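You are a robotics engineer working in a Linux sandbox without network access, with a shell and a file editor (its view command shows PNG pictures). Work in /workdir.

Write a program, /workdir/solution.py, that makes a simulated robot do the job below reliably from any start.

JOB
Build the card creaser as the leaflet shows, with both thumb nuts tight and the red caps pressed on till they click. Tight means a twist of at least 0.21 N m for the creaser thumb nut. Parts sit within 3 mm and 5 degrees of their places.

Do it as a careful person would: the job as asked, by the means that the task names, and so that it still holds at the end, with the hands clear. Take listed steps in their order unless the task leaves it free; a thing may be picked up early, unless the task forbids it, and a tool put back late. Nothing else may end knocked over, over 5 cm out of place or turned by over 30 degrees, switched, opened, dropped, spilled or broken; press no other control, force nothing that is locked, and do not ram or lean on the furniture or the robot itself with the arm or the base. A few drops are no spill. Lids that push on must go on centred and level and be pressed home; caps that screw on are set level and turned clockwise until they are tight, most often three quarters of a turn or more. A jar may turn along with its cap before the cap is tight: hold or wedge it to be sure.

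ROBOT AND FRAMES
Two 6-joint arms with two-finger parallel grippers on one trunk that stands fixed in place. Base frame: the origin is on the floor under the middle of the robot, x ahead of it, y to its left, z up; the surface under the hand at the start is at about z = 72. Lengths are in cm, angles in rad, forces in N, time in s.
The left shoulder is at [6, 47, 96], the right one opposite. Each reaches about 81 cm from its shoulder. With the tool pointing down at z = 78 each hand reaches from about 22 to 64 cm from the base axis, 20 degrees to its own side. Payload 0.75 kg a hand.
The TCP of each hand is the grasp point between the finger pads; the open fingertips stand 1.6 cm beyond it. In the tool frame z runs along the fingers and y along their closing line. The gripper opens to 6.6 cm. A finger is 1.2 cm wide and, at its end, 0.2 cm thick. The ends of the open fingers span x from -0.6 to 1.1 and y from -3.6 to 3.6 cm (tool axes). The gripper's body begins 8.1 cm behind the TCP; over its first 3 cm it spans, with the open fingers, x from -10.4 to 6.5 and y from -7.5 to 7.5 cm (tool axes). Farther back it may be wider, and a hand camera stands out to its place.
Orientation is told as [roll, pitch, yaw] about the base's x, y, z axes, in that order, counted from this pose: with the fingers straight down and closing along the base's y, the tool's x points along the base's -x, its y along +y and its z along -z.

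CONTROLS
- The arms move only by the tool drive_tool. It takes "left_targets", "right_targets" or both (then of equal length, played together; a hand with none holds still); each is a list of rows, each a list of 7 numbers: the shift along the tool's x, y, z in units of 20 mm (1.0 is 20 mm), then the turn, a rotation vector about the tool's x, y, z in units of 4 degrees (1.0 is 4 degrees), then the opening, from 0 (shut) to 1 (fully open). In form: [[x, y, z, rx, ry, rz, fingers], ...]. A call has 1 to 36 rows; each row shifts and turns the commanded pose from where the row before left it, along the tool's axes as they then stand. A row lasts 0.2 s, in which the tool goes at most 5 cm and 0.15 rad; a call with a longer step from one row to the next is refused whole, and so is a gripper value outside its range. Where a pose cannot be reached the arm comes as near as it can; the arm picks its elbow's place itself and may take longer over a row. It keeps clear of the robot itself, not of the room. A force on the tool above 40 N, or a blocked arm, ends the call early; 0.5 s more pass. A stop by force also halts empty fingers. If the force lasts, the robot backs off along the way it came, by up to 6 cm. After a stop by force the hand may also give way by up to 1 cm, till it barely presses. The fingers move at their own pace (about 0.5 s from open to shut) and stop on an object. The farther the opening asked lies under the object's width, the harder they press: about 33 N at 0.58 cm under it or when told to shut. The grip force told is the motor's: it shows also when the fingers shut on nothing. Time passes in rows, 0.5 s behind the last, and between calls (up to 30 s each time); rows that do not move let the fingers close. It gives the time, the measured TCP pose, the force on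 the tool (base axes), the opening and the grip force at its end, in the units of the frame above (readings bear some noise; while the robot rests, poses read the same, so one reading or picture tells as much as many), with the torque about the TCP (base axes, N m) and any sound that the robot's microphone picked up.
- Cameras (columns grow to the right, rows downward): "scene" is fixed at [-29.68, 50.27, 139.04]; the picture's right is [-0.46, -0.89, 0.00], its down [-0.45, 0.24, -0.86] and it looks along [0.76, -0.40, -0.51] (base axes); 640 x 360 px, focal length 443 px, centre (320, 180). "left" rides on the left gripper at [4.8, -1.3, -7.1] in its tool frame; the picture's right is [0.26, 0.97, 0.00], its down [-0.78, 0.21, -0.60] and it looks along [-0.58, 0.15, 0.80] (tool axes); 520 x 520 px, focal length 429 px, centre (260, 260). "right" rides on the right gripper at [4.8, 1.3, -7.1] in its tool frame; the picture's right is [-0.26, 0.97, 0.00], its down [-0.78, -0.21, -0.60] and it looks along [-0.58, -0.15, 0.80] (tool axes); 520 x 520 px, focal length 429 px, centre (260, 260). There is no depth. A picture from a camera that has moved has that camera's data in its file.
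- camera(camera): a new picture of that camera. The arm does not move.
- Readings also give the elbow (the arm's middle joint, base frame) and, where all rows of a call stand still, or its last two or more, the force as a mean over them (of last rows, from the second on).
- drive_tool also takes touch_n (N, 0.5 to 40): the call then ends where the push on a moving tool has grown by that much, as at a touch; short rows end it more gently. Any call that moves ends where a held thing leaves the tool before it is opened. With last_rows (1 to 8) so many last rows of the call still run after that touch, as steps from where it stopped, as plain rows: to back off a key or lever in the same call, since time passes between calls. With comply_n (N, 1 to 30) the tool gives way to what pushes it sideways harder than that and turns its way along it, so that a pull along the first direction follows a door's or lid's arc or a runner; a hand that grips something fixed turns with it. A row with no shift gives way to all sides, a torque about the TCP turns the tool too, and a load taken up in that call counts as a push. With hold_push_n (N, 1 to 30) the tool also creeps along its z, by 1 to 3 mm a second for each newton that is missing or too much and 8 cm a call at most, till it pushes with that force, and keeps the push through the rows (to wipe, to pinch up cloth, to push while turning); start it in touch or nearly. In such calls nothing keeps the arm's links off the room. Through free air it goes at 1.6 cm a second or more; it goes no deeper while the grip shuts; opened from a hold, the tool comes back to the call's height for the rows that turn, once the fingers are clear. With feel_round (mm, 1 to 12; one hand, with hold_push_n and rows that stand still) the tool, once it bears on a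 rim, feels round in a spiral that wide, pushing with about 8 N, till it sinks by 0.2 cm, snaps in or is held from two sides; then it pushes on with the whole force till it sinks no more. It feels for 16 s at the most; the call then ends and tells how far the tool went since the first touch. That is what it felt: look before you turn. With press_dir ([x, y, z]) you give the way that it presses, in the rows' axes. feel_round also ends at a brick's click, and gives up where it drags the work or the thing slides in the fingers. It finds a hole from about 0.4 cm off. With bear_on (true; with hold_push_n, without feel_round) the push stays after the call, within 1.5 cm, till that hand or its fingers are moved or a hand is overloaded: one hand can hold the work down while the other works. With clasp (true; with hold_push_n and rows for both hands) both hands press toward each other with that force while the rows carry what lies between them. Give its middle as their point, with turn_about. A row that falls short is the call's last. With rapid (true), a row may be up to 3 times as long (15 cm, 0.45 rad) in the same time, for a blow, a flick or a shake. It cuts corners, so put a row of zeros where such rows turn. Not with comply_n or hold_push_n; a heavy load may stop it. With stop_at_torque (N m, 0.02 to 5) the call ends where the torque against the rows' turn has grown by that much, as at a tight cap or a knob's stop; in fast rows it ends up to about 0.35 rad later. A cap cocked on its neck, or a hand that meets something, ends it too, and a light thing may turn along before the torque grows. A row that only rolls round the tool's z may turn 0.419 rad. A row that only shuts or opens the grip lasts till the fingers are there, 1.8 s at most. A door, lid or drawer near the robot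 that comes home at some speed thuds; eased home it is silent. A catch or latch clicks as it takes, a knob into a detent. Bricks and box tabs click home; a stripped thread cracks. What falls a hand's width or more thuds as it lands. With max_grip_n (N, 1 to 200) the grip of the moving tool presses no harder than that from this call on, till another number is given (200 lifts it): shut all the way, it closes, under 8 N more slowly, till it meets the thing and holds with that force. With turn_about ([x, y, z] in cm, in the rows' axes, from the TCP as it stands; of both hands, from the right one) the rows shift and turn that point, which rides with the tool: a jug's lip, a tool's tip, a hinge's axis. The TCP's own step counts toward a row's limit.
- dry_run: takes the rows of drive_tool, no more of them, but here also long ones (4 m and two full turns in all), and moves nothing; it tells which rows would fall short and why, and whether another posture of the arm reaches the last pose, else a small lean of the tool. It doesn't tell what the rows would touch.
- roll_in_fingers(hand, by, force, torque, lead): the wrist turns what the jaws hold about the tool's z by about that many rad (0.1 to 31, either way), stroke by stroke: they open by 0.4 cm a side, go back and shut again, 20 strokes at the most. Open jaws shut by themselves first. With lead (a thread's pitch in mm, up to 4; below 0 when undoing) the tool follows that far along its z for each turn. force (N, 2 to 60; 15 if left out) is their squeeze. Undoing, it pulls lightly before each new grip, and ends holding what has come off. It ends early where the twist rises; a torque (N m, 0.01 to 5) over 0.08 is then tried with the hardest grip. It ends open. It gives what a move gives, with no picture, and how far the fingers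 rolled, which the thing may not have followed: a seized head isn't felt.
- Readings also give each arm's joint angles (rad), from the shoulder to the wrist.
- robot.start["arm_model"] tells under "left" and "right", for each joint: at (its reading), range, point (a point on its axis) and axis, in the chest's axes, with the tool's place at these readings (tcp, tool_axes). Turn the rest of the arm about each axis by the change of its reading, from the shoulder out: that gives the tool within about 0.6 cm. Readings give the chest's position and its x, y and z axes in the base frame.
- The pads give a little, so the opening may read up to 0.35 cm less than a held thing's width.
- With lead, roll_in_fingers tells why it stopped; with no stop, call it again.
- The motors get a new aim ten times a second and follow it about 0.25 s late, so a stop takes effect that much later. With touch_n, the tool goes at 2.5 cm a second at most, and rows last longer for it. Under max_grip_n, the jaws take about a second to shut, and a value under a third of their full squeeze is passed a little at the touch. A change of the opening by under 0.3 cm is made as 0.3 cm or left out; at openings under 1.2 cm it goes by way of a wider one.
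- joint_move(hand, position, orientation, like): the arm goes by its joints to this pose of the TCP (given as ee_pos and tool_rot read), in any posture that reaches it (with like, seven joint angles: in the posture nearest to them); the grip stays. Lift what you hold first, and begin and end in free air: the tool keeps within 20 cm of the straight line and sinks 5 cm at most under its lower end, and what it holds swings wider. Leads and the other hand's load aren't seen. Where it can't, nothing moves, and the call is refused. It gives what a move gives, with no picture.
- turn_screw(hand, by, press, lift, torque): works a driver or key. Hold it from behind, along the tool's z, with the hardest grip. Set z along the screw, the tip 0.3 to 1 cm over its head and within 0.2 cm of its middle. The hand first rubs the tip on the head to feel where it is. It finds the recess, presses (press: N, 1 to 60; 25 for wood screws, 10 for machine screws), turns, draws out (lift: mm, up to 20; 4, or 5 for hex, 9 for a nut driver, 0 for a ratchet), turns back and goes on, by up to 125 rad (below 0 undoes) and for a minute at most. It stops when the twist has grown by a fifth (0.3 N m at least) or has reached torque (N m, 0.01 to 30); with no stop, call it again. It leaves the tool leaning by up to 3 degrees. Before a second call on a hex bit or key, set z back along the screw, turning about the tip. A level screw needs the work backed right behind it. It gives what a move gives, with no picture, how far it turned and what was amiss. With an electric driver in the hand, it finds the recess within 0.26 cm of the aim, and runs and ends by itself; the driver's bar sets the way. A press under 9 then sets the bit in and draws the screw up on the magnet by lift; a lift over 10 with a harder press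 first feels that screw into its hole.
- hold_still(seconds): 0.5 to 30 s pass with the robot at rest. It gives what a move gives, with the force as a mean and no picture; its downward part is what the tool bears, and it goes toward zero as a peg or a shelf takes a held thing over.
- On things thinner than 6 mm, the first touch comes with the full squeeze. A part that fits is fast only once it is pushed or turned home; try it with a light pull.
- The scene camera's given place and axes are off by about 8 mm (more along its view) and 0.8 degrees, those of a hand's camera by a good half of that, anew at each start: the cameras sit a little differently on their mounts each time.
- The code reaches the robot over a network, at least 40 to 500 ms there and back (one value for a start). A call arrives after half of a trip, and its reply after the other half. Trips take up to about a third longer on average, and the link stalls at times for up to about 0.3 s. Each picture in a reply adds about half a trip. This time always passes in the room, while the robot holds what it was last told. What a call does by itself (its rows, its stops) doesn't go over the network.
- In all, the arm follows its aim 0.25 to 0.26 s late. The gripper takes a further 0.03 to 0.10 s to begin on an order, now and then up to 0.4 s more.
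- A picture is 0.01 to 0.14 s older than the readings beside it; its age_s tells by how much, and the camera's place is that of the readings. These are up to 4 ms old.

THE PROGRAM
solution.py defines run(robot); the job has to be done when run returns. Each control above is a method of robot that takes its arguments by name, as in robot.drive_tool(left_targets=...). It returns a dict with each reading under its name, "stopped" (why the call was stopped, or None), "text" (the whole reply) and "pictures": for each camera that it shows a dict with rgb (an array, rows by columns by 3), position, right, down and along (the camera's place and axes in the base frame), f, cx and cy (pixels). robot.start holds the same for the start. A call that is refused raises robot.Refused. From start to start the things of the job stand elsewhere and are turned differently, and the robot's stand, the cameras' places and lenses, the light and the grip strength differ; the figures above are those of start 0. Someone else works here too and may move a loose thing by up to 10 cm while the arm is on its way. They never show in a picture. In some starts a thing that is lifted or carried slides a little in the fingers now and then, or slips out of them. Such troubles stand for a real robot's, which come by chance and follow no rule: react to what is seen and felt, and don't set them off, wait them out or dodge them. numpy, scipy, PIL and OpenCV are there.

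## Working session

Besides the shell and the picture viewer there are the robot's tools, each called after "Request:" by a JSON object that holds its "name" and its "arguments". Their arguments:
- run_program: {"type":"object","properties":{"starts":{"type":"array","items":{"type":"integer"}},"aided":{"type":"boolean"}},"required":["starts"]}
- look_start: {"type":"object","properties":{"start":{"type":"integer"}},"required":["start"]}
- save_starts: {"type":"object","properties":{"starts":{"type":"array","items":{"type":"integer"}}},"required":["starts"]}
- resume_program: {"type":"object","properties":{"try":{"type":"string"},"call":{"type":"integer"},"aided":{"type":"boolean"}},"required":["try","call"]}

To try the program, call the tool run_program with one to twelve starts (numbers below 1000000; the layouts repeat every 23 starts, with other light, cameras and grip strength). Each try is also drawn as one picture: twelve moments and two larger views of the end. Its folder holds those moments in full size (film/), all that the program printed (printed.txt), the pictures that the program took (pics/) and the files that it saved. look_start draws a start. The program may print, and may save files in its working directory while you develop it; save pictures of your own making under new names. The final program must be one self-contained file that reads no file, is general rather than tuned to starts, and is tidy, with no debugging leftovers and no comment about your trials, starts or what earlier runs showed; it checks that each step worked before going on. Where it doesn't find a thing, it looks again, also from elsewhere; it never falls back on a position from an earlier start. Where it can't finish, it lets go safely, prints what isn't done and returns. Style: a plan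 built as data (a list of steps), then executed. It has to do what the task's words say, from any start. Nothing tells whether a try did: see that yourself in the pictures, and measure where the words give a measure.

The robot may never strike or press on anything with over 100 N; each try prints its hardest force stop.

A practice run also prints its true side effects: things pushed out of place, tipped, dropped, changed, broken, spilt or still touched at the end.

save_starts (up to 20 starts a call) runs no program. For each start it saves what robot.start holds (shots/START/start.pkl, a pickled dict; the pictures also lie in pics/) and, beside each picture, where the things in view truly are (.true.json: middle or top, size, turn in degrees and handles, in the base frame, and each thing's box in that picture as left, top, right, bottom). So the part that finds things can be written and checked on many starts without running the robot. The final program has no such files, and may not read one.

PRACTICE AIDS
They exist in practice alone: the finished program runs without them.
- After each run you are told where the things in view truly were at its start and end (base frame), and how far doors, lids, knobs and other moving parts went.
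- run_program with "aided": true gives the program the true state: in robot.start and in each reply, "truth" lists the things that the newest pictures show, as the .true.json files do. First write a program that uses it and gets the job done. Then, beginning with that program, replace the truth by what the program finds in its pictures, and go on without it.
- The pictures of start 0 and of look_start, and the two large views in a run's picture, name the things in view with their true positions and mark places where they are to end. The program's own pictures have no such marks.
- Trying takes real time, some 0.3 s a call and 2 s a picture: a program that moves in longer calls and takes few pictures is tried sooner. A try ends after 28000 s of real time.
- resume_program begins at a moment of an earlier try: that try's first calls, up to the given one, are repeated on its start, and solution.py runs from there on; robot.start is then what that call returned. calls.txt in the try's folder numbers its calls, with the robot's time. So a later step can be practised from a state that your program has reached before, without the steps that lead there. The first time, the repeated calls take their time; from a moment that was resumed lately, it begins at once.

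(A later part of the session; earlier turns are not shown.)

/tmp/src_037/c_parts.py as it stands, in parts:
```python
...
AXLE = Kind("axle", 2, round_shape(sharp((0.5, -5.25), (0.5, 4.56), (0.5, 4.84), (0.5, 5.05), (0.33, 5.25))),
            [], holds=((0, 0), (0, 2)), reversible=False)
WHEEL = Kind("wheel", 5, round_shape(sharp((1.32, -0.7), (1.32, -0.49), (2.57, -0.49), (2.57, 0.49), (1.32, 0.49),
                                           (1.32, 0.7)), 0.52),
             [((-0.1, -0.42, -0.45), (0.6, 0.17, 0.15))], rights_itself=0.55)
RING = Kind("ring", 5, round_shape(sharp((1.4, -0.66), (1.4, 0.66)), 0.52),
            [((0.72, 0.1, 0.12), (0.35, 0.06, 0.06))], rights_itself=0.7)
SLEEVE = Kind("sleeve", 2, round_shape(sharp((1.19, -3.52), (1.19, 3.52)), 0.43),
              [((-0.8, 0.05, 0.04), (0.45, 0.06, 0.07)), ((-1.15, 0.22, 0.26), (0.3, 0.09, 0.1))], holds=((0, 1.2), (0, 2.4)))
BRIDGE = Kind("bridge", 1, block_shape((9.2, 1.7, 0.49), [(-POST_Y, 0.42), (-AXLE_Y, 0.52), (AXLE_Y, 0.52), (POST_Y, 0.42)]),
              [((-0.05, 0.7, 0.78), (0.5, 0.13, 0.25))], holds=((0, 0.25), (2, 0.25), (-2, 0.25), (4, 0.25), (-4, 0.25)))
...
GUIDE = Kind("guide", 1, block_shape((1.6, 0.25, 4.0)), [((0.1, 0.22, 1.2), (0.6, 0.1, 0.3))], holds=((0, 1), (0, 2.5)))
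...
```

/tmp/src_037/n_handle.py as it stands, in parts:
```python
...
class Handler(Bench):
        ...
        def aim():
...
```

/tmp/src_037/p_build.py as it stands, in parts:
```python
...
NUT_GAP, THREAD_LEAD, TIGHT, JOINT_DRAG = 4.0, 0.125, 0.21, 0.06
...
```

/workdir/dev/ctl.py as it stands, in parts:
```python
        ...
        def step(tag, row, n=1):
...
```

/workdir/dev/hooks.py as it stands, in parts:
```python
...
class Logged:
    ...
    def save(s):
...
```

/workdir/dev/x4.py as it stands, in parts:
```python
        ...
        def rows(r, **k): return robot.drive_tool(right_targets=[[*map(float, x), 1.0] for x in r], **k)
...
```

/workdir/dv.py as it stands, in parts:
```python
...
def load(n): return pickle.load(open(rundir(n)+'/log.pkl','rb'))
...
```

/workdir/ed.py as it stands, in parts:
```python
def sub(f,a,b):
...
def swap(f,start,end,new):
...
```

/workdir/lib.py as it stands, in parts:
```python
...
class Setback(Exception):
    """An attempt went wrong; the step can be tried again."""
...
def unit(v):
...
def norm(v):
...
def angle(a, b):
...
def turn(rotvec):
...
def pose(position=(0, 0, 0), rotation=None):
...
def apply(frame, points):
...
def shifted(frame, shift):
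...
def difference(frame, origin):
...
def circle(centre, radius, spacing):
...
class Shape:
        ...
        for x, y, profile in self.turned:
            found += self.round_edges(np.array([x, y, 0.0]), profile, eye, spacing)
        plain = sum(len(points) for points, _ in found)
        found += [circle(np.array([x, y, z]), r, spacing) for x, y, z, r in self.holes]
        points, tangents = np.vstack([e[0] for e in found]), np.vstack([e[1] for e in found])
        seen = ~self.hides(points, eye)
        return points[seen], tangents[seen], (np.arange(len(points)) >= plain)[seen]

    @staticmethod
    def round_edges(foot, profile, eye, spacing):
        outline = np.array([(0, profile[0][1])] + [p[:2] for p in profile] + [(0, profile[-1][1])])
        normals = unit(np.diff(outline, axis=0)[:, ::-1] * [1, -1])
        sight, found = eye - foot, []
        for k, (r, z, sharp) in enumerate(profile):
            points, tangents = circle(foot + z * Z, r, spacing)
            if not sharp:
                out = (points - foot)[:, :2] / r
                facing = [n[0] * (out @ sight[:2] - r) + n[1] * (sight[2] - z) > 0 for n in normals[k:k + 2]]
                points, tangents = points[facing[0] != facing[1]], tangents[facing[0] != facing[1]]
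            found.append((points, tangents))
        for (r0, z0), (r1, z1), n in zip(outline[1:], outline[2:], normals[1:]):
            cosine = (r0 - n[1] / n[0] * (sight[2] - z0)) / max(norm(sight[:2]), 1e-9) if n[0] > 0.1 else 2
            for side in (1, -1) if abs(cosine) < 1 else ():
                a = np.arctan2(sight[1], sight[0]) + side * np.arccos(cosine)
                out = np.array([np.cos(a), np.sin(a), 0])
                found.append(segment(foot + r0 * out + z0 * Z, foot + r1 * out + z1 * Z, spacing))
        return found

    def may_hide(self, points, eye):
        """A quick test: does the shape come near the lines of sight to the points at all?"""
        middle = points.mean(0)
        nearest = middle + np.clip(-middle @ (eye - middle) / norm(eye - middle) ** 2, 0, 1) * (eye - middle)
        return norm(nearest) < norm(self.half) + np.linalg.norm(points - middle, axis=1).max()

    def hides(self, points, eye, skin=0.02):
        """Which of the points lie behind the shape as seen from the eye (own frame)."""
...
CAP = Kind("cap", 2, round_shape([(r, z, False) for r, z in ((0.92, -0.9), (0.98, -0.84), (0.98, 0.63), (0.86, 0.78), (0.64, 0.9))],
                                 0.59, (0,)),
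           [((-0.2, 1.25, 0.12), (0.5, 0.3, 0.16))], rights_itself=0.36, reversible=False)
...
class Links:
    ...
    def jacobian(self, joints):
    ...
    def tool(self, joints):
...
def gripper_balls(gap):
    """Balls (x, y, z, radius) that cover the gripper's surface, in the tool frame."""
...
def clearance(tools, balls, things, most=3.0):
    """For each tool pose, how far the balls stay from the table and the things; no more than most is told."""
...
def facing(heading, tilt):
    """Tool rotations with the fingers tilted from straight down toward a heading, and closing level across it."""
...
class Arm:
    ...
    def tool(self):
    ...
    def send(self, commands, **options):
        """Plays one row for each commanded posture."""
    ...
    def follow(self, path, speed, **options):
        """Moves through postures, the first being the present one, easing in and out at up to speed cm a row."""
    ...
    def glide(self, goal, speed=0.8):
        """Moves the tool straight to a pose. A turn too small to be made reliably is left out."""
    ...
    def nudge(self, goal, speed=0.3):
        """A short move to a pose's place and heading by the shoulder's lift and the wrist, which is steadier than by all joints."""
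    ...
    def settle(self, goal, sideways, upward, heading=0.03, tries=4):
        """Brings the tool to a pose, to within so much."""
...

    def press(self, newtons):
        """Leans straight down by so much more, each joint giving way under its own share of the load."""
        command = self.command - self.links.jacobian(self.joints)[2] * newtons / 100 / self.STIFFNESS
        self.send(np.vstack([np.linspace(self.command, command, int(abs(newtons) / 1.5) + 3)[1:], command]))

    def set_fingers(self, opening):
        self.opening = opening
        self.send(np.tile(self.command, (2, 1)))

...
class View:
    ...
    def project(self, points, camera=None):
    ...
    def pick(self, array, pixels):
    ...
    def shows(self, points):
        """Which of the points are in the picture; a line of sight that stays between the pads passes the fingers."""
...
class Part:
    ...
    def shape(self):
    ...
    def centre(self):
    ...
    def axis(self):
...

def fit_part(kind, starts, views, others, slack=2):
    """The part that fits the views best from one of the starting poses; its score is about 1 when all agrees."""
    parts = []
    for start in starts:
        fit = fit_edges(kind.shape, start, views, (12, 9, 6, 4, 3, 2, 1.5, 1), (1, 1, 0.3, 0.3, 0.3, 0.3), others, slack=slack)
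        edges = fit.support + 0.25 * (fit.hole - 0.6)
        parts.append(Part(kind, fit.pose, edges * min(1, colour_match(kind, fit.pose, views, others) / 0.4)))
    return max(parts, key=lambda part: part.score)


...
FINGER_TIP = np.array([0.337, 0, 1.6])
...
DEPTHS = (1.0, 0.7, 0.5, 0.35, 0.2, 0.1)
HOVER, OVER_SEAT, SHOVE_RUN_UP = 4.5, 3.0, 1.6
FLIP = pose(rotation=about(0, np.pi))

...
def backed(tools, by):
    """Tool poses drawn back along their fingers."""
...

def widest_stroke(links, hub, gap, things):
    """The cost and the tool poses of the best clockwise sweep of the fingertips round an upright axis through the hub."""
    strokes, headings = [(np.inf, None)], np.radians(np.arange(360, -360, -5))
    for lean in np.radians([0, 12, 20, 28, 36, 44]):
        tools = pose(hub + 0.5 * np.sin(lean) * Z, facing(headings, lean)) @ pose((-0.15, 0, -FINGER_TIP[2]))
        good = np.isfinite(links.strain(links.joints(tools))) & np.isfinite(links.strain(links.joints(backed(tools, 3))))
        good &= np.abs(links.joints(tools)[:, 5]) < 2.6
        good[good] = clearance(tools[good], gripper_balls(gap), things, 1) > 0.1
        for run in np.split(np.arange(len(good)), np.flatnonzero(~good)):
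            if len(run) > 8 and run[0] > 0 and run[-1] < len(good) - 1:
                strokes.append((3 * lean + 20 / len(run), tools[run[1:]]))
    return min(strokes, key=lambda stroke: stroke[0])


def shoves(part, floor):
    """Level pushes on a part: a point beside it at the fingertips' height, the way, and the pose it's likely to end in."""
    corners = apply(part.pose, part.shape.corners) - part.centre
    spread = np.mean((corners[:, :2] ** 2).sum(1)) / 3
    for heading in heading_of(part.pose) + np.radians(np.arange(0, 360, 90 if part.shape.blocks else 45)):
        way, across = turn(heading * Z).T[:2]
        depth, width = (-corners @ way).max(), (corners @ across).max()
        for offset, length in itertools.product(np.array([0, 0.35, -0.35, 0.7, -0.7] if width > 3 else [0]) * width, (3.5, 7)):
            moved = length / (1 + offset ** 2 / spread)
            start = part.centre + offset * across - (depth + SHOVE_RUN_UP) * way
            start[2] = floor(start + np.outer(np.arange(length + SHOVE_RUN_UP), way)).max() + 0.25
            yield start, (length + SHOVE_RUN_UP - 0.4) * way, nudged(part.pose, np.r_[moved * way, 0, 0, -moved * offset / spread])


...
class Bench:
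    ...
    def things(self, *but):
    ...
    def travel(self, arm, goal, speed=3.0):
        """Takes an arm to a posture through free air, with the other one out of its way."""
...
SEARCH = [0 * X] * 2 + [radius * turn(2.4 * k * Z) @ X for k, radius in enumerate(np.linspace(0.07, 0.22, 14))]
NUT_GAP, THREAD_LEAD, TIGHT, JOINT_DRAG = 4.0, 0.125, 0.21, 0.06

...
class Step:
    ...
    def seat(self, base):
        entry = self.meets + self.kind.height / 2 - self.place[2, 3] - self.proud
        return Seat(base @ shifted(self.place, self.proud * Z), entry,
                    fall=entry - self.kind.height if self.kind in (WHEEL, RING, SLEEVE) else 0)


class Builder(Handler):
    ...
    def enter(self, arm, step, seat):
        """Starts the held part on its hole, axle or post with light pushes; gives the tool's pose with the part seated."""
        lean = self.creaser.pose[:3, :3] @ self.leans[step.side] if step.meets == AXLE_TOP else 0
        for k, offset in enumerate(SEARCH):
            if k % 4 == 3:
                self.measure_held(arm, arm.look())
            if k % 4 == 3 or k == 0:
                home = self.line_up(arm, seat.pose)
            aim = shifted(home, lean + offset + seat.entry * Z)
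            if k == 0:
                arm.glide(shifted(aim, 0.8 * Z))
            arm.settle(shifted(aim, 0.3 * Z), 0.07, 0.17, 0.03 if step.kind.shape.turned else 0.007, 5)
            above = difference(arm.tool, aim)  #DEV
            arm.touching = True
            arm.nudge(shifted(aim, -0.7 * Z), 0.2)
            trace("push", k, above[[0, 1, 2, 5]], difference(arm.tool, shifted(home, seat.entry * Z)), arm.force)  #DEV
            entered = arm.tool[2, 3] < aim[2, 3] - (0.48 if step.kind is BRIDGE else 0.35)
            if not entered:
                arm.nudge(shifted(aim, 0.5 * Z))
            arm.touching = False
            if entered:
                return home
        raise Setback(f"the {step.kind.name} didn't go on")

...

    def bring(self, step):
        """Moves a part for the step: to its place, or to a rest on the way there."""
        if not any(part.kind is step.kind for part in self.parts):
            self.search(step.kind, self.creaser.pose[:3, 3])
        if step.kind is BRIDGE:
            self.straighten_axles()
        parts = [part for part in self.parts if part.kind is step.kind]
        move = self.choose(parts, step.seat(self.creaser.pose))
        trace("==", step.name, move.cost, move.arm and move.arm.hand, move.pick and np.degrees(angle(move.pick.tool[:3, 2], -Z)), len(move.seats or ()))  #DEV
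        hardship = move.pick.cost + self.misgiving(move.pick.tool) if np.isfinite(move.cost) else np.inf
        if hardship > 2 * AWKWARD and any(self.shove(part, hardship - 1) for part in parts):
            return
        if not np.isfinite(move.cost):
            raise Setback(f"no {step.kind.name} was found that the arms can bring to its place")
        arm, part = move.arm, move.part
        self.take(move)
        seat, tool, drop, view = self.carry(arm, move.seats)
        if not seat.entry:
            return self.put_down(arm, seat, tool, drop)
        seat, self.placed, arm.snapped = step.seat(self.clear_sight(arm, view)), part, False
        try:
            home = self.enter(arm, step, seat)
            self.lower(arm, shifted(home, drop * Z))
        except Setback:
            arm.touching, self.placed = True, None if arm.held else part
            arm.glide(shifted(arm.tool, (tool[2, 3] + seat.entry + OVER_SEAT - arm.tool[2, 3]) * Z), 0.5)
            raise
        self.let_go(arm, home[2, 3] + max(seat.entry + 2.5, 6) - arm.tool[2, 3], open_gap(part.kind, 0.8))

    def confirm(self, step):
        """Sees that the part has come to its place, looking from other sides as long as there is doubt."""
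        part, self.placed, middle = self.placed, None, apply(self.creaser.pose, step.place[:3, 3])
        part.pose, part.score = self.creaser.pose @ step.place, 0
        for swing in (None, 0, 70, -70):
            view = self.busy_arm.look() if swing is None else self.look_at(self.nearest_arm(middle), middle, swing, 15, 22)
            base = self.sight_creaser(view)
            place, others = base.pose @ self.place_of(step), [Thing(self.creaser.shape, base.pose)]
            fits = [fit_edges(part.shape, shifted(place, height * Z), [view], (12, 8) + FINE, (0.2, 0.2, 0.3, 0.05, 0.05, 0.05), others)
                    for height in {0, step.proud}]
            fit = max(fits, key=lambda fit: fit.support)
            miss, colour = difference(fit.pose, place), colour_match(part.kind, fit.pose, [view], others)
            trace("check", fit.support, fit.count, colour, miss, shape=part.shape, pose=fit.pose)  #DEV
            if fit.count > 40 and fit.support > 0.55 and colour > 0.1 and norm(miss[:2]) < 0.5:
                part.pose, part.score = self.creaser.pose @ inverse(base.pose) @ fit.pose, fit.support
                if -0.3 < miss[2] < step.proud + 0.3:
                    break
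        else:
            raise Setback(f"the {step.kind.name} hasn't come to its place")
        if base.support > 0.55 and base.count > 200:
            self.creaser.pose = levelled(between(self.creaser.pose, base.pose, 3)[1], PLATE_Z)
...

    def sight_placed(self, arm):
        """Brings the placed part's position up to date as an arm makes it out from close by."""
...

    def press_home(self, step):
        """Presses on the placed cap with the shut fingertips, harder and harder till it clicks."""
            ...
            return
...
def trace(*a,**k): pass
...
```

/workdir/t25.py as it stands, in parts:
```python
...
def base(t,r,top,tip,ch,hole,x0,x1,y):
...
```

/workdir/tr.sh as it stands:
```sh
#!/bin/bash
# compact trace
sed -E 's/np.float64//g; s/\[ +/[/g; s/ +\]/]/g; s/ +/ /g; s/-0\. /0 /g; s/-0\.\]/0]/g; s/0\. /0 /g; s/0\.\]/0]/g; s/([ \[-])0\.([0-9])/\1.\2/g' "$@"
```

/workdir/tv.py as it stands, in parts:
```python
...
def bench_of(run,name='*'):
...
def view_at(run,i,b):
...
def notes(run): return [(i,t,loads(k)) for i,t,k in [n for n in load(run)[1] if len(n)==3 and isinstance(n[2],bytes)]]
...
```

```bash
cd /workdir && for r in 51 56; do echo; echo $r; ./tr.sh runs/037_start$r/trace.txt | grep -B9 -A1 "stuck on" | cut -c1-130; done; grep -l "bridge stuck" runs/037*/trace.txt;  ./tr.sh $(grep -l "bridge stuck" runs/037*/trace.txt) | grep -B12 -A1 "bridge stuck" | cut -c1-130; cat runs/037*/trace.txt | ./tr.sh | grep lowered | awk '{print $NF}' | sort -n | awk '{a[NR]=$1} END {print NR, a[int(NR*.5)], a[int(NR*.8)], a[int(NR*.9)], a[int(NR*.95)], a[int(NR*.98)]}'
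```

```text
51
195 476s held 2.62 .74 130 [-.14 .05 .24 -.02 .08 -.01]
195 476s seat 1.33 9.11 .00 .50 33.28
199 491s held 2.62 .79 134 [-.03 .06 .06 -.01 -.01 -.01]
199 491s creaser .85 229 [.05 .06 -.02 0 0 0]
202 498s push 0 [0 .01 .38 0] [.17 .03 -.97 .01 0 0] [-3.1 5.2 .6]
203 501s lowered [.32 -.05 6.15 0 -.01 0] [1.2 -1.4 4.3] .56
204 504s lowered [.19 .01 4.32 -.01 -.02 0] [1.4 -.6 5.5] .77
205 506s lowered [.21 -.13 2.28 0 0 0] [-.1 3. 5.2] .79
206 509s lowered [.16 -.04 .49 -.01 -.01 0] [4.1 -3.5 7.3] 1.04
208 520s setback the ring stuck on its way down
212 531s locate .78 208 [0 0 .02 0 0 0]

56
runs/037_start55/trace.txt
651 1416s gripped 3.33 32.90 [-.06 -.02 -.07 0 0 0]
654 1422s held 3.33 .88 420 [.11 .07 -.03 -.01 0 0]
654 1422s seat .27 2.74 .00 .00 20.07
657 1427s held 3.33 .86 420 [0 0 -.01 -.01 0 0]
657 1427s creaser .96 38 [.01 .06 0 0 0 -.01]
660 1432s creaser .97 19 [-.16 .05 -.01 0 0 0]
664 1440s creaser .47 156 [.02 .01 .02 0 0 -.01]
670 1457s push 0 [-.02 -.02 .16 0] [.12 .23 .02 0 0 -.01] [-3.1 -2.4 4.6]
672 1466s push 1 [.04 -.01 .25 -.01] [.03 -.02 -.56 -.03 0 0] [-3.9 -4.5 .2]
673 1468s lowered [.13 -.05 2.11 0 0 0] [-4.6 -7.8 12.7] .37
674 1469s lowered [.13 -.05 2.08 .01 -.01 0] [-6. -10.2 18.] .79
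675 1471s lowered [.14 .06 2. .01 -.01 0] [-13.6 -17.9 19.2] 1.16
676 1476s setback the bridge stuck on its way down
679 1480s locate .82 28 [-.04 -.07 0 0 0 -.01]
421 0 .07 .21 .35 .56
```

```bash
cd /workdir && cat ed.py && cat > /tmp/e1.py <<'E'
from ed import *
swap('e_arm','    def press(self, newtons):','    def set_fingers','''    def press(self, newtons, sway=0.0):
        """Leans straight down by so much more, each joint giving way under its own share of the load.

        With sway it then leans that hard to all sides in turn, twice round, to work loose what sticks.
        """
        forces = np.linspace(0 * Z, -newtons * Z, int(abs(newtons) / 1.5) + 3)[1:]
        round_trip = forces[-1] + sway * np.tile(circle(0, 1, 0.75)[0], (2 * bool(sway), 1))
        forces = np.vstack([forces, round_trip, forces[-1], forces[-1]])
        self.send(self.command + forces @ self.links.jacobian(self.joints)[:3] / 100 / self.STIFFNESS)

''')
sub('p_build','''            entered = arm.tool[2, 3] < aim[2, 3] - (0.48 if step.kind is BRIDGE else 0.35)
            if not entered:
                arm.nudge(shifted(aim, 0.5 * Z))
            arm.touching = False
            if entered:
                return home
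''','''            inside = aim[2, 3] - (0.48 if step.kind is BRIDGE else 0.35)
            if step.kind in (AXLE, GUIDE, BRIDGE) and inside < arm.tool[2, 3] < aim[2, 3] - 0.12:
                arm.press(4, sway=3.5)
                inside -= 0.15
                trace("swayed", difference(arm.tool, shifted(home, seat.entry * Z)), arm.force)  #DEV
            if arm.tool[2, 3] < inside:
                return home
            arm.nudge(shifted(aim, 0.5 * Z))
            arm.touching = False
''')
swap('p_build','    @staticmethod\n    def lower(arm, goal):','    def bring(','''    @staticmethod
    def lower(arm, goal):
        """Slides the held part down in stages, working it loose where it sticks. What is threaded may slide on by itself."""
        kind, stalls = arm.held.kind, 0
        while (height := arm.tool[2, 3] - goal[2, 3]) > 0.3 and stalls < 3:
            arm.glide(shifted(goal, max(height - (0.8 if kind in (BRIDGE, GUIDE) else 2.2), 0) * Z), 0.5)
            trace("lowered", difference(arm.tool, goal), arm.force, stalls)  #DEV
            if arm.tool[2, 3] - goal[2, 3] > max(height - 0.25, 0.3):
                stalls += 1
                arm.press(2 * stalls, sway=3.5)
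                arm.press(-2 * stalls)
        if kind not in THREADED:
            if height > 0.45:
                raise Setback(f"the {kind.name} stuck on its way down")
            arm.press(3)
            trace("seated", difference(arm.tool, goal), arm.force)  #DEV
            arm.press(-3)
        arm.settle(shifted(goal, (arm.tool - goal)[2, 3] * Z), 0.07, 0.3, tries=2)

''')
sub('p_build','if step.kind in (WHEEL, RING, SLEEVE) else 0' if False else 'if self.kind in (WHEEL, RING, SLEEVE) else 0','if self.kind in THREADED else 0')
sub('p_build','NUT_GAP, THREAD_LEAD','THREADED = (WHEEL, RING, SLEEVE)\nNUT_GAP, THREAD_LEAD')
sub('p_build','fit.count > 40 and fit.support > 0.55 and colour > 0.1','fit.count > 40 and fit.support > 0.55 and fit.level > 0.3 and colour > 0.1')
sub('p_build','trace("check", fit.support, fit.count, colour','trace("check", fit.support, fit.count, fit.level, colour')
E
python3 /tmp/e1.py || PYTHONPATH=. python3 /tmp/e1.py; grep -n "THREADED" src/*.py; for r in 48 52; do ./tr.sh runs/037_start$r/trace.txt | grep -A12 -E "== (left nut|left cap)" | grep -E "==|push|lowered"; done
```

```text
def sub(f,a,b):
    s=open('/workdir/src/'+f).read();assert s.count(a)==1,(f,s.count(a),a);open('/workdir/src/'+f,'w').write(s.replace(a,b))
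def swap(f,start,end,new):
    s=open('/workdir/src/'+f).read();i=s.index(start);j=s.index(end,i+1) if end else len(s);open('/workdir/src/'+f,'w').write(s[:i]+new+s[j:])
754 1650s == left nut .32 right 9.25 1
778 1702s push 0 [-.04 0 .27 0] [.04 -.01 -.16 0 .02 0] [-2.8 -3.1 6.1]
782 1714s push 1 [-.04 -.03 .41 0] [-.04 -.03 -.45 -.01 0 0] [-1.4 -1.4 1.3]
783 1715s lowered [-.05 -.11 .01 -.01 .01 0] [-3.3 -3.3 6.] 0
1123 2707s == left cap .04 right .15 1
1152 2771s push 0 [.13 .11 .38 0] [.15 .21 .09 .03 0 .01] [-3.1 -4. 8.]
1157 2783s push 1 [-.02 .02 .29 0] [.08 .15 -.11 -.02 -.01 0] [-3.6 -2.6 7.8]
1161 2794s push 2 [-.03 -.05 .3 0] [.02 .01 -.54 .01 .01 0] [-.8 .3 .6]
683 1451s == left nut .11 right 10.26 1
1085 2534s == left cap .04 right .74 1
1107 2585s push 0 [-.03 .02 .41 0] [-.03 -.03 -.64 -.02 0 0] [-2.1 -1.1 3.6]Traceback (most recent call last):
  File "/tmp/e1.py", line 2, in <module>
    swap('e_arm','    def press(self, newtons):','    def set_fingers','''    def press(self, newtons, sway=0.0):
    ~~~~^^^^^^^^^^^^^^^^^^^^^^^^^^^^^^^^^^^^^^^^^^^^^^^^^^^^^^^^^^^^^^^^^^^^^^^^^^^^^^^^^^^^^^^^^^^^^^^^^^^^^^^^^
            """Leans straight down by so much more, each joint giving way under its own share of the load.
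            ^^^^^^^^^^^^^^^^^^^^^^^^^^^^^^^^^^^^^^^^^^^^^^^^^^^^^^^^^^^^^^^^^^^^^^^^^^^^^^^^^^^^^^^^^^^^^^
    ...<7 lines>...
    
    
    ''')
    ^^^^
  File "/workdir/ed.py", line 4, in swap
    s=open('/workdir/src/'+f).read();i=s.index(start);j=s.index(end,i+1) if end else len(s);open('/workdir/src/'+f,'w').write(s[:i]+new+s[j:])
      ~~~~^^^^^^^^^^^^^^^^^^^
FileNotFoundError: [Errno 2] No such file or directory: '/workdir/src/e_arm'
Traceback (most recent call last):
  File "/tmp/e1.py", line 2, in <module>
    swap('e_arm','    def press(self, newtons):','    def set_fingers','''    def press(self, newtons, sway=0.0):
    ~~~~^^^^^^^^^^^^^^^^^^^^^^^^^^^^^^^^^^^^^^^^^^^^^^^^^^^^^^^^^^^^^^^^^^^^^^^^^^^^^^^^^^^^^^^^^^^^^^^^^^^^^^^^^
  File "/workdir/ed.py", line 4, in swap
    s=open('/workdir/src/'+f).read();i=s.index(start);j=s.index(end,i+1) if end else len(s);open('/workdir/src/'+f,'w').write(s[:i]+new+s[j:])
      ~~~~^^^^^^^^^^^^^^^^^^^
FileNotFoundError: [Errno 2] No such file or directory: '/workdir/src/e_arm'
```

```bash
cd /workdir && cat > ed.py <<'E'
def _p(f): return '/workdir/src/'+f+('' if f.endswith('.py') else '.py')
def sub(f,a,b):
    s=open(_p(f)).read();assert s.count(a)==1,(f,s.count(a),a);open(_p(f),'w').write(s.replace(a,b))
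def swap(f,start,end,new):
    s=open(_p(f)).read();i=s.index(start);j=s.index(end,i+1) if end else len(s);open(_p(f),'w').write(s[:i]+new+s[j:])
E
export PYTHONPATH=/workdir; python3 /tmp/e1.py; grep -n "THREADED" src/*.py; for r in 48 54 55; do echo $r;./tr.sh runs/037_start$r/trace.txt | grep -E "stroke|turned|placed" | awk '{$1="";$2="";print}' | head -14|cut -c1-70|paste - - ; done
```

```text
src/p_build.py:8:THREADED = (WHEEL, RING, SLEEVE)
src/p_build.py:34:                    fall=entry - self.kind.height if self.kind in THREADED else 0)
src/p_build.py:183:        if kind not in THREADED:
48
  stroke right .33 59 .00	  placed .69 279 [.02 7.49 9.64]
  turned .07 2.90 [.1 -.11 .25 0 0 0]	  placed .65 281 [.07 7.53 9.66]
  turned .08 2.83 [.06 -.27 -.17 -.01 .01 .01]	  placed .64 275 [.07 7.52 9.59]
  turned .06 2.90 [.08 -.03 .02 0 0 .01]	  placed .66 270 [.07 7.52 9.47]
  turned .07 2.83 [.07 -.14 -.02 0 .01 .01]	  placed .65 274 [.08 7.53 9.41]
  turned .02 2.90 [.08 .01 .01 .01 0 .01]	  placed .65 272 [.05 7.53 9.21]
  turned .05 2.80 [.11 .03 .02 0 0 .01]	  placed .63 277 [.07 7.57 9.14]
54
  stroke left 1.74 17 12.00	  placed .70 290 [.04 7.58 9.63]
  turned -.01 2.88 [.03 .05 -.02 0 .01 .01]	  placed .70 283 [.06 7.56 9.62]
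  turned .02 2.81 [-.02 .03 -.08 0 0 .01]	  placed .72 284 [.05 7.56 9.61]
  turned .08 2.88 [-.01 .05 -.05 .01 0 0]	  placed .71 279 [.06 7.56 9.54]
  turned .05 2.88 [-.02 -.11 .04 0 0 0]	  placed .70 270 [.05 7.53 9.52]
  turned -.02 2.81 [-.23 -.12 .04 .01 0 1.36]	  placed .69 297 [.07 7.56 9.54]
  placed .72 277 [.06 7.58 9.49]	  turned .05 2.88 [-.01 -.05 -.01 0 0 0]
55
  stroke right 1.18 35 12.00	  placed .69 294 [-.01 7.5 9.74]
  turned .02 2.85 [.71 -.36 .99 0 -.01 0]	  placed .06 336 [.18 7.05 10.22]
  stroke right 1.17 36 12.00	  placed .61 284 [-.05 7.56 9.73]
  turned .05 2.82 [.18 -.09 .05 0 0 .01]	  placed .62 297 [-.1 7.58 9.69]
  turned .08 2.82 [-.29 -.03 -.1 0 .01 .03]	  placed .59 290 [-.53 7.58 9.64]
  turned .08 2.82 [.02 -.04 -.01 0 0 .02]	  placed .60 295 [-.63 7.62 9.54]
  turned .07 2.82 [.04 -.01 .24 0 0 .01]	  placed .65 286 [-.63 7.61 9.49]
```

```bash
cd /workdir && export PYTHONPATH=/workdir && cat > /tmp/e2.py <<'E'
from ed import *
swap('i_plan','def widest_stroke(','def shoves(','''def widest_stroke(links, hub, gap, things):
    """The cost and the tool poses of the best clockwise sweep of the fingertips round an upright axis through the hub.

    A leaning hand moves all of the arm as it goes round, so its sweeps are kept to a quarter turn.
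    """
    strokes, headings = [(np.inf, None)], np.arange(2 * np.pi, -2 * np.pi, -STROKE_STEP)
    for lean in np.radians([0, 12, 20, 28, 36, 44]):
        tools = pose(hub + 0.5 * np.sin(lean) * Z, facing(headings, lean)) @ pose((-0.15, 0, -FINGER_TIP[2]))
        joints = links.joints(tools)
        strain = links.strain(joints)
        good = np.isfinite(strain) & np.isfinite(links.strain(links.joints(backed(tools, 3)))) & (np.abs(joints[:, 5]) < 2.6)
        good[good] = clearance(tools[good], gripper_balls(gap), things, 1) > 0.1
        for run in np.split(np.arange(len(good)), np.flatnonzero(~good)):
            if len(run) > 17 and run[0] > 0 and run[-1] < len(good) - 1:
                count = min(len(run) - 1, 37 if lean else 127)
                first = run[1] + np.convolve(strain[run[1:]], np.ones(count), "valid").argmin()
                strokes.append((3 * lean + 40 / count, tools[first:first + count]))
    return min(strokes, key=lambda stroke: stroke[0])


''')
sub('i_plan','HOVER, OVER_SEAT, SHOVE_RUN_UP = 4.5, 3.0, 1.6\n','HOVER, OVER_SEAT, SHOVE_RUN_UP, STROKE_STEP = 4.5, 3.0, 1.6, np.radians(2.5)\n')
swap('p_build','    @staticmethod\n    def try_twist','    def press_home','''    @staticmethod
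    def stroke(arm, path, stride):
        """Grips the nut and turns it along a path, feeling its twist at every so many postures; gives these twists.

        Long strides end once the nut bears, short ones once it is amply tight, and all where the hand strays.
        """
        arm.set_fingers(0)
        twists, arm.touching, places = [], True, arm.links.tool(path)[:, :3, 3]
        places += arm.tool[:3, 3] - places[0]
        for k in range(0, len(path) - 1, stride):
            arm.follow(path[k:k + stride + 1], 3.6)
            twists.append(arm.twist - JOINT_DRAG)
            strayed = norm(arm.tool[:3, 3] - places[k:k + stride + 1][-1])
            trace("twist", stride, arm.twist, arm.gap, strayed, arm.force)  #DEV
            if strayed > 0.35 or (twists[-1] > BEARING if stride > 1 else sum(twists[-2:]) > 2.9 * TIGHT):
                break
        arm.set_fingers(NUT_GAP)
        arm.touching = False
        arm.follow(np.vstack([arm.joints, path[:k + stride + 1][::-1]]), 3.8)
        return twists

    def tighten(self, step):
        """Screws the placed nut down stroke by stroke, and stops once it has withstood the twist that makes it tight."""
        nut, home = self.placed, apply(self.creaser.pose, step.place[:3, 3])
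        cost, tools, arm = min(((*widest_stroke(arm.links, home - 0.45 * Z, NUT_GAP, self.things(nut)), arm)
                                for arm in self.arms.values()), key=lambda option: option[0])
        if not np.isfinite(cost):
            raise Setback("the nut can't be reached for turning")
        turns, bears, margin, arm.opening = STROKE_STEP * len(tools) / (2 * np.pi), False, 0.3, NUT_GAP
        trace("stroke", arm.hand, cost, len(tools), np.degrees(angle(tools[0, :3, 2], -Z)))  #DEV
        tools = shifted(tools, -home - np.linspace(0, 1.3 * THREAD_LEAD * turns, len(tools))[:, None] * Z)
        self.travel(arm, arm.links.joints(backed(shifted(tools[0], nut.centre), 3)))
        arm.glide(shifted(tools[0], nut.centre))
        for _ in range(int(2 * step.proud / THREAD_LEAD / turns) + 10):
            self.sight_placed(arm)
            path, proud = arm.links.joints(shifted(tools, nut.centre)), nut.centre[2] - home[2]
            arm.settle(shifted(tools[0], nut.centre), 0.08, 0.15)
            twists = self.stroke(arm, path[:16], 1) if bears else self.stroke(arm, path, 9 if proud < 0.35 else 18)
            if bears and proud < 0.25 and sum(sorted(twists)[-2:]) > 2 * (1 + margin) * TIGHT:
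                return arm.glide(backed(arm.tool, HOVER))
            bore, bears = bears, max(twists) > BEARING
            margin = max(margin - 0.15 * (bore and bears), 0)
        arm.glide(backed(arm.tool, HOVER))
        raise Setback("the nut doesn't get tight")

''')
sub('p_build','NUT_GAP, THREAD_LEAD, TIGHT, JOINT_DRAG = 4.0, 0.125, 0.21, 0.06','NUT_GAP, THREAD_LEAD = 4.0, 0.125\nTIGHT, BEARING, JOINT_DRAG = 0.21, 0.1, 0.06')
E
python3 /tmp/e2.py; python3 build.py; cat > t55.py <<'E'
"""cap end darkness"""
from tv import *
ims=[];lab=[];rows=[]
def dark(v,p):
    s=unit(v.eye-p[:3,3])@p[:3,2];end=np.sign(s)
    b=[]
    for r,z in ((0.22,0.9),(0.75,0.87)):
        pts=apply(p,circle(end*z*Z,r,0.15)[0]);ok=v.shows(pts)
        b.append(np.median(v.pick(v.image,v.project(pts))[ok,0]) if ok.sum()>2 else np.nan)
    return s,np.log(b[1]/b[0]),b
for run in sys.argv[1:]:
    b=bench_of(run,'stock');N=notes(run)
    for i,t,k in N:
        if t in('examine','held','rethink') and tuple(k['shape'].half)==tuple(CAP.shape.half):
            v=view_at(run,i,b);s,d,br=dark(v,k['pose'])
            if abs(s)<0.3 or np.isnan(d): continue
            c=v.project(k['pose'][:3,3]);sc=1.6*v.focal/norm(v.eye-k['pose'][:3,3])
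            M=np.array([[50/sc,0,50-c[0]*50/sc],[0,50/sc,50-c[1]*50/sc]])
            im=cv2.warpAffine(np.clip(v.image*1.5,0,255).astype(np.uint8),M,(100,100))
            cv2.putText(im,'%s %d'%(run[-2:],i),(1,10),0,.35,(255,255,0));cv2.putText(im,'%+.1f %.2f'%(s,d),(1,96),0,.38,(0,255,255))
            rows.append((d,im))
rows.sort(key=lambda r:r[0]);rows=rows[::max(1,len(rows)//72+ (len(rows)%72>0))] if len(rows)>72 else rows
ims=[r[1] for r in rows];ims+=[0*ims[0]]*(-len(ims)%12)
from PIL import Image
Image.fromarray(np.vstack([np.hstack(ims[k:k+12]) for k in range(0,len(ims),12)])).save('v/a.png')
E
python3 t55.py 037_start{46,48,49,50,52,53,54,55,57}
```

```text
Traceback (most recent call last):
  File "/workdir/t55.py", line 2, in <module>
    from tv import *
  File "/workdir/tv.py", line 2, in <module>
    from lib import *
  File "/workdir/lib.py", line 10, in <module>
    import cv2
ModuleNotFoundError: No module named 'cv2'
```

View /workdir/v/a.png

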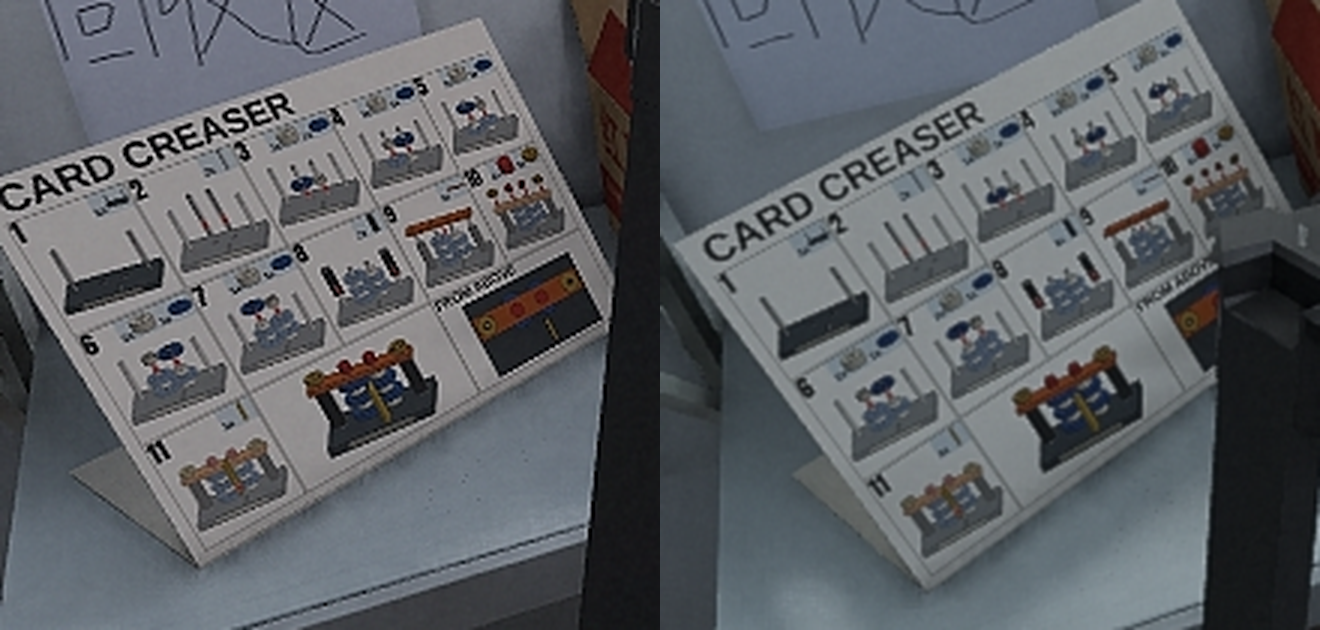

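```bash
cd /workdir && export OMP_NUM_THREADS=1; cp ed.py /tmp/ed.py; grep -c "def stroke" src/p_build.py; python3 t55.py 037_start{46,48,49,50,52,53,54,55,57}
```

```text
1
```

View /workdir/v/a.png

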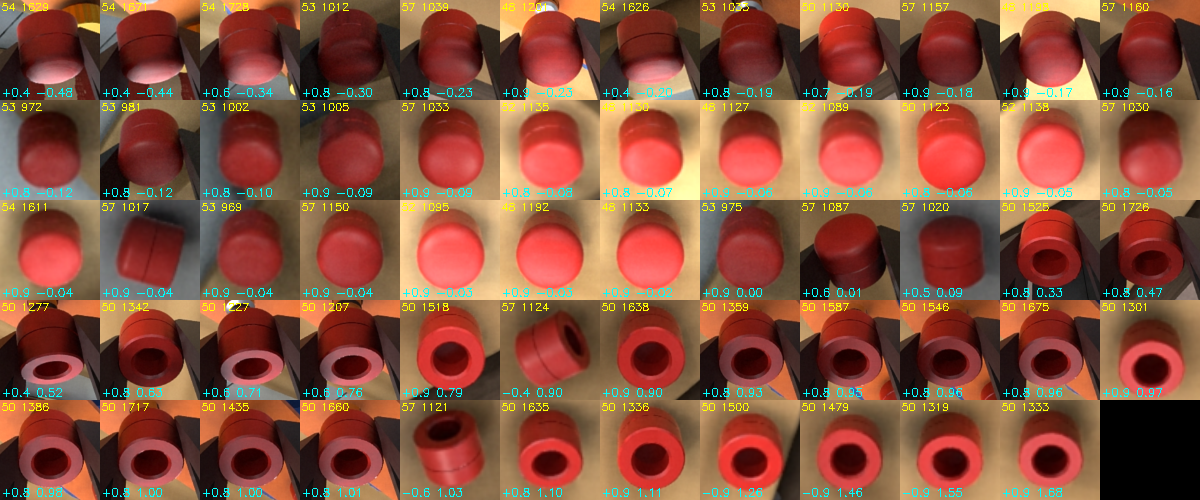

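```bash
cd /workdir && export OMP_NUM_THREADS=1 && cat > /tmp/e3.py <<'E'
from ed import *
sub('h_find','''def fit_part(kind, starts''','''def mouth_match(place, views):
    """How well the views agree, from 0 to 1, that a cap is dark in the middle of its open end and of that end only."""
    votes, weights = 0, 0.1
    for view in views:
        sight = unit(view.eye - place[:3, 3]) @ place[:3, 2]
        middle, rim = (apply(place, circle(np.copysign(0.88, sight) * Z, radius, 0.15)[0]) for radius in (0.22, 0.75))
        if abs(sight) > 0.3 and view.shows(middle).all():
            middle, rim = (np.median(view.pick(view.image, view.project(points))[:, 0]) + 1 for points in (middle, rim))
            votes, weights = votes - sight * np.tanh(6 * (np.log(rim / middle) - 0.22)), weights + abs(sight)
    return 0.5 + 0.5 * votes / weights


def fit_part(kind, starts''')
sub('h_find','''        edges = fit.support + 0.25 * (fit.hole - 0.6)
''','''        edges = fit.support + 0.25 * (fit.hole - 0.6) + (0.3 * (mouth_match(fit.pose, views) - 0.9) if kind is CAP else 0)
''')
sub('c_parts','0.59, (0,))','0.53, (0,))')
E
python3 /tmp/e3.py; python3 build.py; cat t20.py; cat sv.py | head -40; cat t47.py
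```

```text
from sv import *
import sys,time,pickle
T=pickle.load(open('truth.pkl','rb'))
def one(run):
    base,V=prep(run);t0=time.time()
    ax=[t for t in T[run] if 'axle' in t['name']][0]['centre']
    W=base@inverse(pose((ax[0]-10.6,ax[1]+18.55,75.0)))
    ground=[Thing(BOARD,base),Thing(BASE,base)];s=run
    res={}
    rack=find_rack(V,base[:2,3]+(-17,-47),base[:2,3]+(23,47),ground);s+=f' {difference(rack,base).round(2)[[0,1,2,5]]}'
    others=ground+[Part(AXLE,rack@pose(a)) for a in AXLES_IN_RACK]+[Part(GUIDE,rack@pose(GUIDE_IN_RACK)),Thing(RACK,rack)];res['rack']=[(rack,1)]
    for kind in LOOSE_KINDS:
        P=find_parts(kind,V,base[:2,3]+(-17,-47),base[:2,3]+(23,47),ground,others,kind.count);others+=P[:kind.count]
        res[kind.name]=[(p.pose,p.score) for p in P]
        tr=[t for t in T[run] if t['name'].split()[-1]=={'bridge':'plate'}.get(kind.name,kind.name)]
        s+=f'\n  {kind.name}:'
        for j,p in enumerate(P[:kind.count+1]):
            s+=f' {p.score:.2f}'[1 if 0 else 0:].replace('0.','.') if j>=kind.count-2 else ''
            if j==kind.count: continue
            if tr:
                d=[norm(apply(W,np.array(t['centre']))-p.centre) for t in tr];k=np.argmin(d);tilt=np.degrees(angle(p.axis,Z))
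                if kind.reversible: tilt=min(tilt,180-tilt)
                if d[k]>0.7 or abs(tilt-tr[k]['tilt'])>8: s+=f'({d[k]:.1f},{tilt:.0f}/{tr[k]["tilt"]})'
            else: s+=f'[{np.degrees(angle(p.axis,Z)):.0f}]'
    return s+f' t={time.time()-t0:.0f}',res
if __name__=='__main__':
    from multiprocessing import Pool
    runs=[RUNS[int(a)] for a in sys.argv[1:]] or RUNS
    R={}
    with Pool(2) as p:
        for run,(s,res) in zip(runs,p.imap(one,runs)): print(s.replace('\n  ',' | '),flush=True);R[run]=res
    pickle.dump(R,open('found.pkl','wb'))
from lib import *
from dv import *
import lib
RUNS=[f'016_start{k}' for k in range(12)]+[f'017_start{k}' for k in range(12,23)]
def arms_of(run):
    L,N=load(run);cal=[n for n in N if n[1]=='cal'][0];st=L[0][2];arms={}
    for h in HANDS:
        a=Arm.__new__(Arm);a.hand=h;a.links=Links(st['arm_model'][h],st['chest position']);a.offset,a.mount,a.given_mount=cal[3][h];a.gap=6.59;arms[h]=a
    return cal[2],arms,L
def views_of(run):
    base,arms,L=arms_of(run);V=[]
    for i,(k,a,r) in enumerate(L):
        if k=='camera' and i>4:
            h=a['camera'];v=View(with_rgb(run,i,r)['pictures'][h],arms[h]);v.truth=r.get('truth');V.append(v)
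    if base[2,3]<74.9:
        base=shifted(base,0.2*Z)
        for a in arms.values(): a.links.shoulder=a.links.shoulder+0.2*Z
        for v in V: v.refresh()
    return base,V
def prep(run):
    base,V=views_of(run)
    gb=apply(base,np.array(list(itertools.product(np.arange(-6,3,1.),np.arange(-8,8,1.),[0]))))
    for h in HANDS:
        vs=[v for v in V if v.arm.hand==h]
        vs[0].arm.grey=np.median(np.vstack([v.pick(v.image,v.project(gb))[v.shows(gb)] for v in vs]),0)
    return base,V
def crop(v,part,size=110,z=2,draw=True):
    u=v.project(part.centre);r=int(max(18,1.25*norm(part.shape.half)*v.focal/norm(v.eye-part.centre)));z=size/r
    M=np.array([[z,0,size-z*u[0]],[0,z,size-z*u[1]]])
    im=cv2.warpAffine(np.clip(v.image[...,::-1],0,255).astype(np.uint8),M,(2*size,2*size),flags=cv2.INTER_CUBIC)
    if draw:
        p,*_=lib.visible_edges(part.shape,part.pose,v,(),4);q=v.project(p)*z+M[:,2]
        dots(im,q,1,(0,255,0),8)
    return im
"""offline: make_way decisions + whole plan with ideal execution"""
from t40 import *
import lib
class Sim(Builder):
    def recover(s):
        for p in s.parts: p.score=1
    def take(s,m): s.m=m;m.part.pose=m.pick.frame
    def carry(s,arm,seats):
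        m=s.m;g=squared_up(inverse(m.pick.tool)@m.pick.frame)
        o=[(seat_options(arm.links,m.part.kind,q,inverse(g)[None],s.things(m.part))[0][0]+q.work_left,q) for q in seats];c,q=min(o,key=lambda o:o[0]);s.c=c
        return q,None,None
    def put_down(s,arm,seat,*a):
        m=s.m;s.out.append(f'{m.part.kind.name}{(m.part.centre-s.base[:3,3])[:2].round().astype(int).tolist()}:{m.pick.cost:.1f}+{s.c:.1f}>{(seat.pose-s.base)[:2,3].round().astype(int).tolist()}'+('L' if seat.pose[2,2]<.5 else ''));m.part.pose=seat.pose
    def shove(s,part,than):
        cost,*push=s.plan_shove(part)
        s.out.append(f'SHOVE {part.kind.name}{(part.centre-s.base[:3,3])[:2].round().astype(int).tolist()} {cost:.1f}<{than:.1f}'+(f' {push[0].hand} {push[2][:2].round(1)} turn {np.degrees(difference(push[3],part.pose)[5]):.0f}' if push else ''))
        if cost<than: part.pose=push[3]
        return cost<than
def sim(k):
    b=bench(k);b.__class__=Sim;b.out=[];b.fitted=[];b.leans={1:0*X,-1:0*X};t=time.time();steps=leaflet()
    b.make_way(steps);b.out.append(f'| {time.time()-t:.0f}s')
    for step in steps if FULL else ():
        for tr in range(5):
            parts=[p for p in b.parts if p.kind is step.kind];m=b.choose(parts,step.seat(b.base));part=parts[0]
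            if not np.isfinite(m.cost): b.out.append(f'{step.kind.name}:INF');break
            part=m.part;b.take(m);q=b.carry(m.arm,m.seats)[0]
            if q.entry:
                if m.cost>3.3 or not np.isfinite(b.c): b.out.append(f'{step.kind.name}:{m.pick.cost:.1f}+{b.c:.1f}')
                break
            n=len(b.out);b.put_down(m.arm,q)
            if step.kind in(RING,WHEEL) and m.pick.cost<2: del b.out[n:]
        b.parts.remove(part);b.fitted.append(step);b.remodel()
    return f'{k} '+' '.join(b.out)
FULL='full' in sys.argv
if __name__=='__main__':
    with Pool(2) as p:
        for r in p.imap(sim,[int(a) for a in sys.argv[1:] if a!='full'] or range(23)): print(r,flush=True)
```

```bash
cd /workdir && export OMP_NUM_THREADS=1; (python3 t20.py > /tmp/t20.txt 2>&1 &) ; for r in 46 49; do ./tr.sh runs/037_start$r/trace.txt | grep -E "shove|ease|bridge" | head -12 | cut -c1-120; python3 - <<E
from tv import *
b=bench_of('037_start$r','stock')
for p in b.parts:
    if p.kind is BRIDGE: print('bridge',p.centre.round(1),'rel',(p.centre-b.base[:3,3]).round(1),'long',p.pose[:3,0].round(2),'axis',p.axis.round(2),'base',b.base[:3,3].round(1), [ (q.kind.name,(q.centre-b.base[:3,3]).round(1)[:2].tolist()) for q in b.parts if q is not p and norm(q.centre-p.centre)<14])
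E
done; cat t40.py | head -20; python3 - <<'E'
import pickle,numpy as np
T=pickle.load(open('truth.pkl','rb'))
for r,t in T.items():
    ax=[x for x in t if 'axle' in x['name']][0]['centre'];base=np.array([ax[0]-10.6,ax[1]+18.55])
    for x in t:
        if 'bridge' in x['name']: print(r[9:],np.round(x['centre'],1),(np.array(x['centre'][:2])-base).round(1),x['yaw'],x['tilt'],end=' | ')
E
```

```text
82 163s == ease ring inf 1.95 5.08
104 228s == ease bridge inf inf inf
104 228s shove bridge 5.01 inf
107 243s examine bridge 1.04 [-.02 .18 .03 0 0 0]
113 262s shoved [.17 -.04 .68 0 -.01 0] [5.6 3.5 -1.7]
123 277s search bridge [((1.02), array([64.04, -12.76, 73.03]))]
123 277s == ease bridge inf inf inf
123 277s shove bridge 9.50 inf
126 288s examine bridge 1.02 [-.05 .09 .02 0 0 0]
130 302s shoved [-.04 .09 -.13 0 0 0] [-7.4 -3. 2.5]
140 318s search bridge [((0.99), array([64.55, -12.66, 72.47]))]
140 318s == ease bridge inf inf inf
bridge [ 63.4 -13.   73.3] rel [17.9 -5.1 -1.7] long [-0.09  1.    0.04] axis [ 0.38 -0.    0.93] base [45.5 -7.9 75. ] [('ring', [7.1, 3.0])]
82 152s == ease nut inf .89 3.39
109 229s == ease bridge inf inf inf
109 229s shove bridge 5.96 inf
113 249s examine bridge 1.06 [.17 -.02 -.02 -.01 0 0]
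120 272s shoved [-.09 .33 -.1 0 .01 0] [-6.9 3.9 3.7]
130 287s search bridge [((1.02), array([63.28, 2.16, 73.61]))]
130 287s == ease bridge inf inf inf
130 287s shove bridge 9.96 inf
134 305s examine bridge .95 [.08 -.01 0 -.02 -.02 0]
138 320s shoved [-.14 -.15 -.22 0 0 0] [8. 6.7 -3.3]
149 344s search bridge [((0.99), array([63.07, 2.54, 73.67]))]
149 344s == ease bridge inf inf inf
bridge [62.3  3.3 73.7] rel [15.9  2.1 -1.3] long [ 0.98  0.2  -0.  ] axis [0. 0. 1.] base [46.4  1.2 75. ] [('wheel', [16.4, 14.6]), ('nut', [11.5, -5.6])]
"""offline run through the plan on the 23 layouts"""
from t27 import *
from multiprocessing import Pool
def bench(k):
    base,arms,fixed,parts=world(k)
    b=Builder.__new__(Builder);b.arms=arms;b.board,b.creaser=fixed[:2];b.fixed=fixed+[Thing(BACKDROP,base),Thing(PLATFORM,pose())];b.tried=[];b.parts=parts;b.base=base
    return b
def sim(k):
    b=bench(k);out=[];t=time.time()
    for step in leaflet():
        for tr in range(4):
            parts=[p for p in b.parts if p.kind is step.kind]
            m=b.choose(parts,step.seat(b.creaser.pose))
            if not np.isfinite(m.cost):
                out.append(f'{step.kind.name}:INF{[(p.centre-b.base[:3,3])[:2].round().tolist() for p in parts]}');part=parts[0];break
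            part=m.part;g=inverse(m.pick.frame)@m.pick.tool if step.kind is not BRIDGE else backed(grips(BRIDGE)[0][m.pick.grip],-.6)
            o=[(seat_options(m.arm.links,step.kind,s,g[None],b.things(part))[0][0]+s.work_left,s) for s in m.seats];c,s=min(o,key=lambda o:o[0])
            if m.cost>2.5 or not s.entry or not np.isfinite(c): out.append(f'{step.kind.name}{(part.centre-b.base[:3,3])[:2].round().astype(int).tolist()}:{m.pick.cost:.1f}+{c:.1f}'+('' if s.entry else '>rest'+('L' if s.pose[2,2]<.5 else '')))
            if s.entry: break
            part.pose=s.pose
0 [ 63.3 -13.1  73.4] [17.9 -5.2] -85.0 22 | 1 [46.5 -9.  73.7] [11.1 -1.1] -90.0 0 | 2 [ 56.  -17.8  73.7] [15.6 -4.9] 93.0 0 | 3 [61.4  4.4 73.7] [16.   2.3] 13.0 0 | 4 [46.5  1.  73.7] [11.1 -1.1] -90.0 0 | 5 [61.5  6.  73.7] [11.1 -1.1] -90.0 0 | 6 [ 60.5 -21.2  73.7] [15.1 -8.2] -174.0 0 | 7 [55.9  1.1 73.7] [15.5  4. ] 140.0 0 | 8 [68.  -9.6 73.6] [17.6 -6.6] -173.0 7 | 9 [51.5 -9.  73.7] [11.1 -1.1] -90.0 0 | 10 [57.6 -3.3 73.7] [17.2 -0.4] 119.0 11 | 11 [ 51.5 -19.   73.7] [11.1 -1.1] -90.0 0 | 12 [46.5 -4.  73.7] [11.1 -1.1] -90.0 0 | 13 [ 62.4 -16.4  73.7] [17.  -3.4] 141.0 0 | 14 [47.1 -0.2 73.7] [11.7  2.7] -102.0 0 | 15 [ 56.5 -14.   73.7] [11.1 -1.1] -90.0 0 | 16 [51.1 13.1 73.7] [15.7  1. ] 173.0 0 | 17 [ 57.3 -16.8  73.7] [16.9 -3.9] -129.0 0 | 18 [52.7  4.3 73.7] [17.3  2.2] 158.0 7 | 19 [51.5 -9.  73.7] [11.1 -1.1] -90.0 0 | 20 [63.  -9.  73.6] [17.6 -6.1] -9.0 7 | 21 [57.2 -7.7 73.7] [16.8 -4.8] -105.0 0 | 22 [51.5  1.  73.7] [11.1 -1.1] -90.0 0 | 
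```

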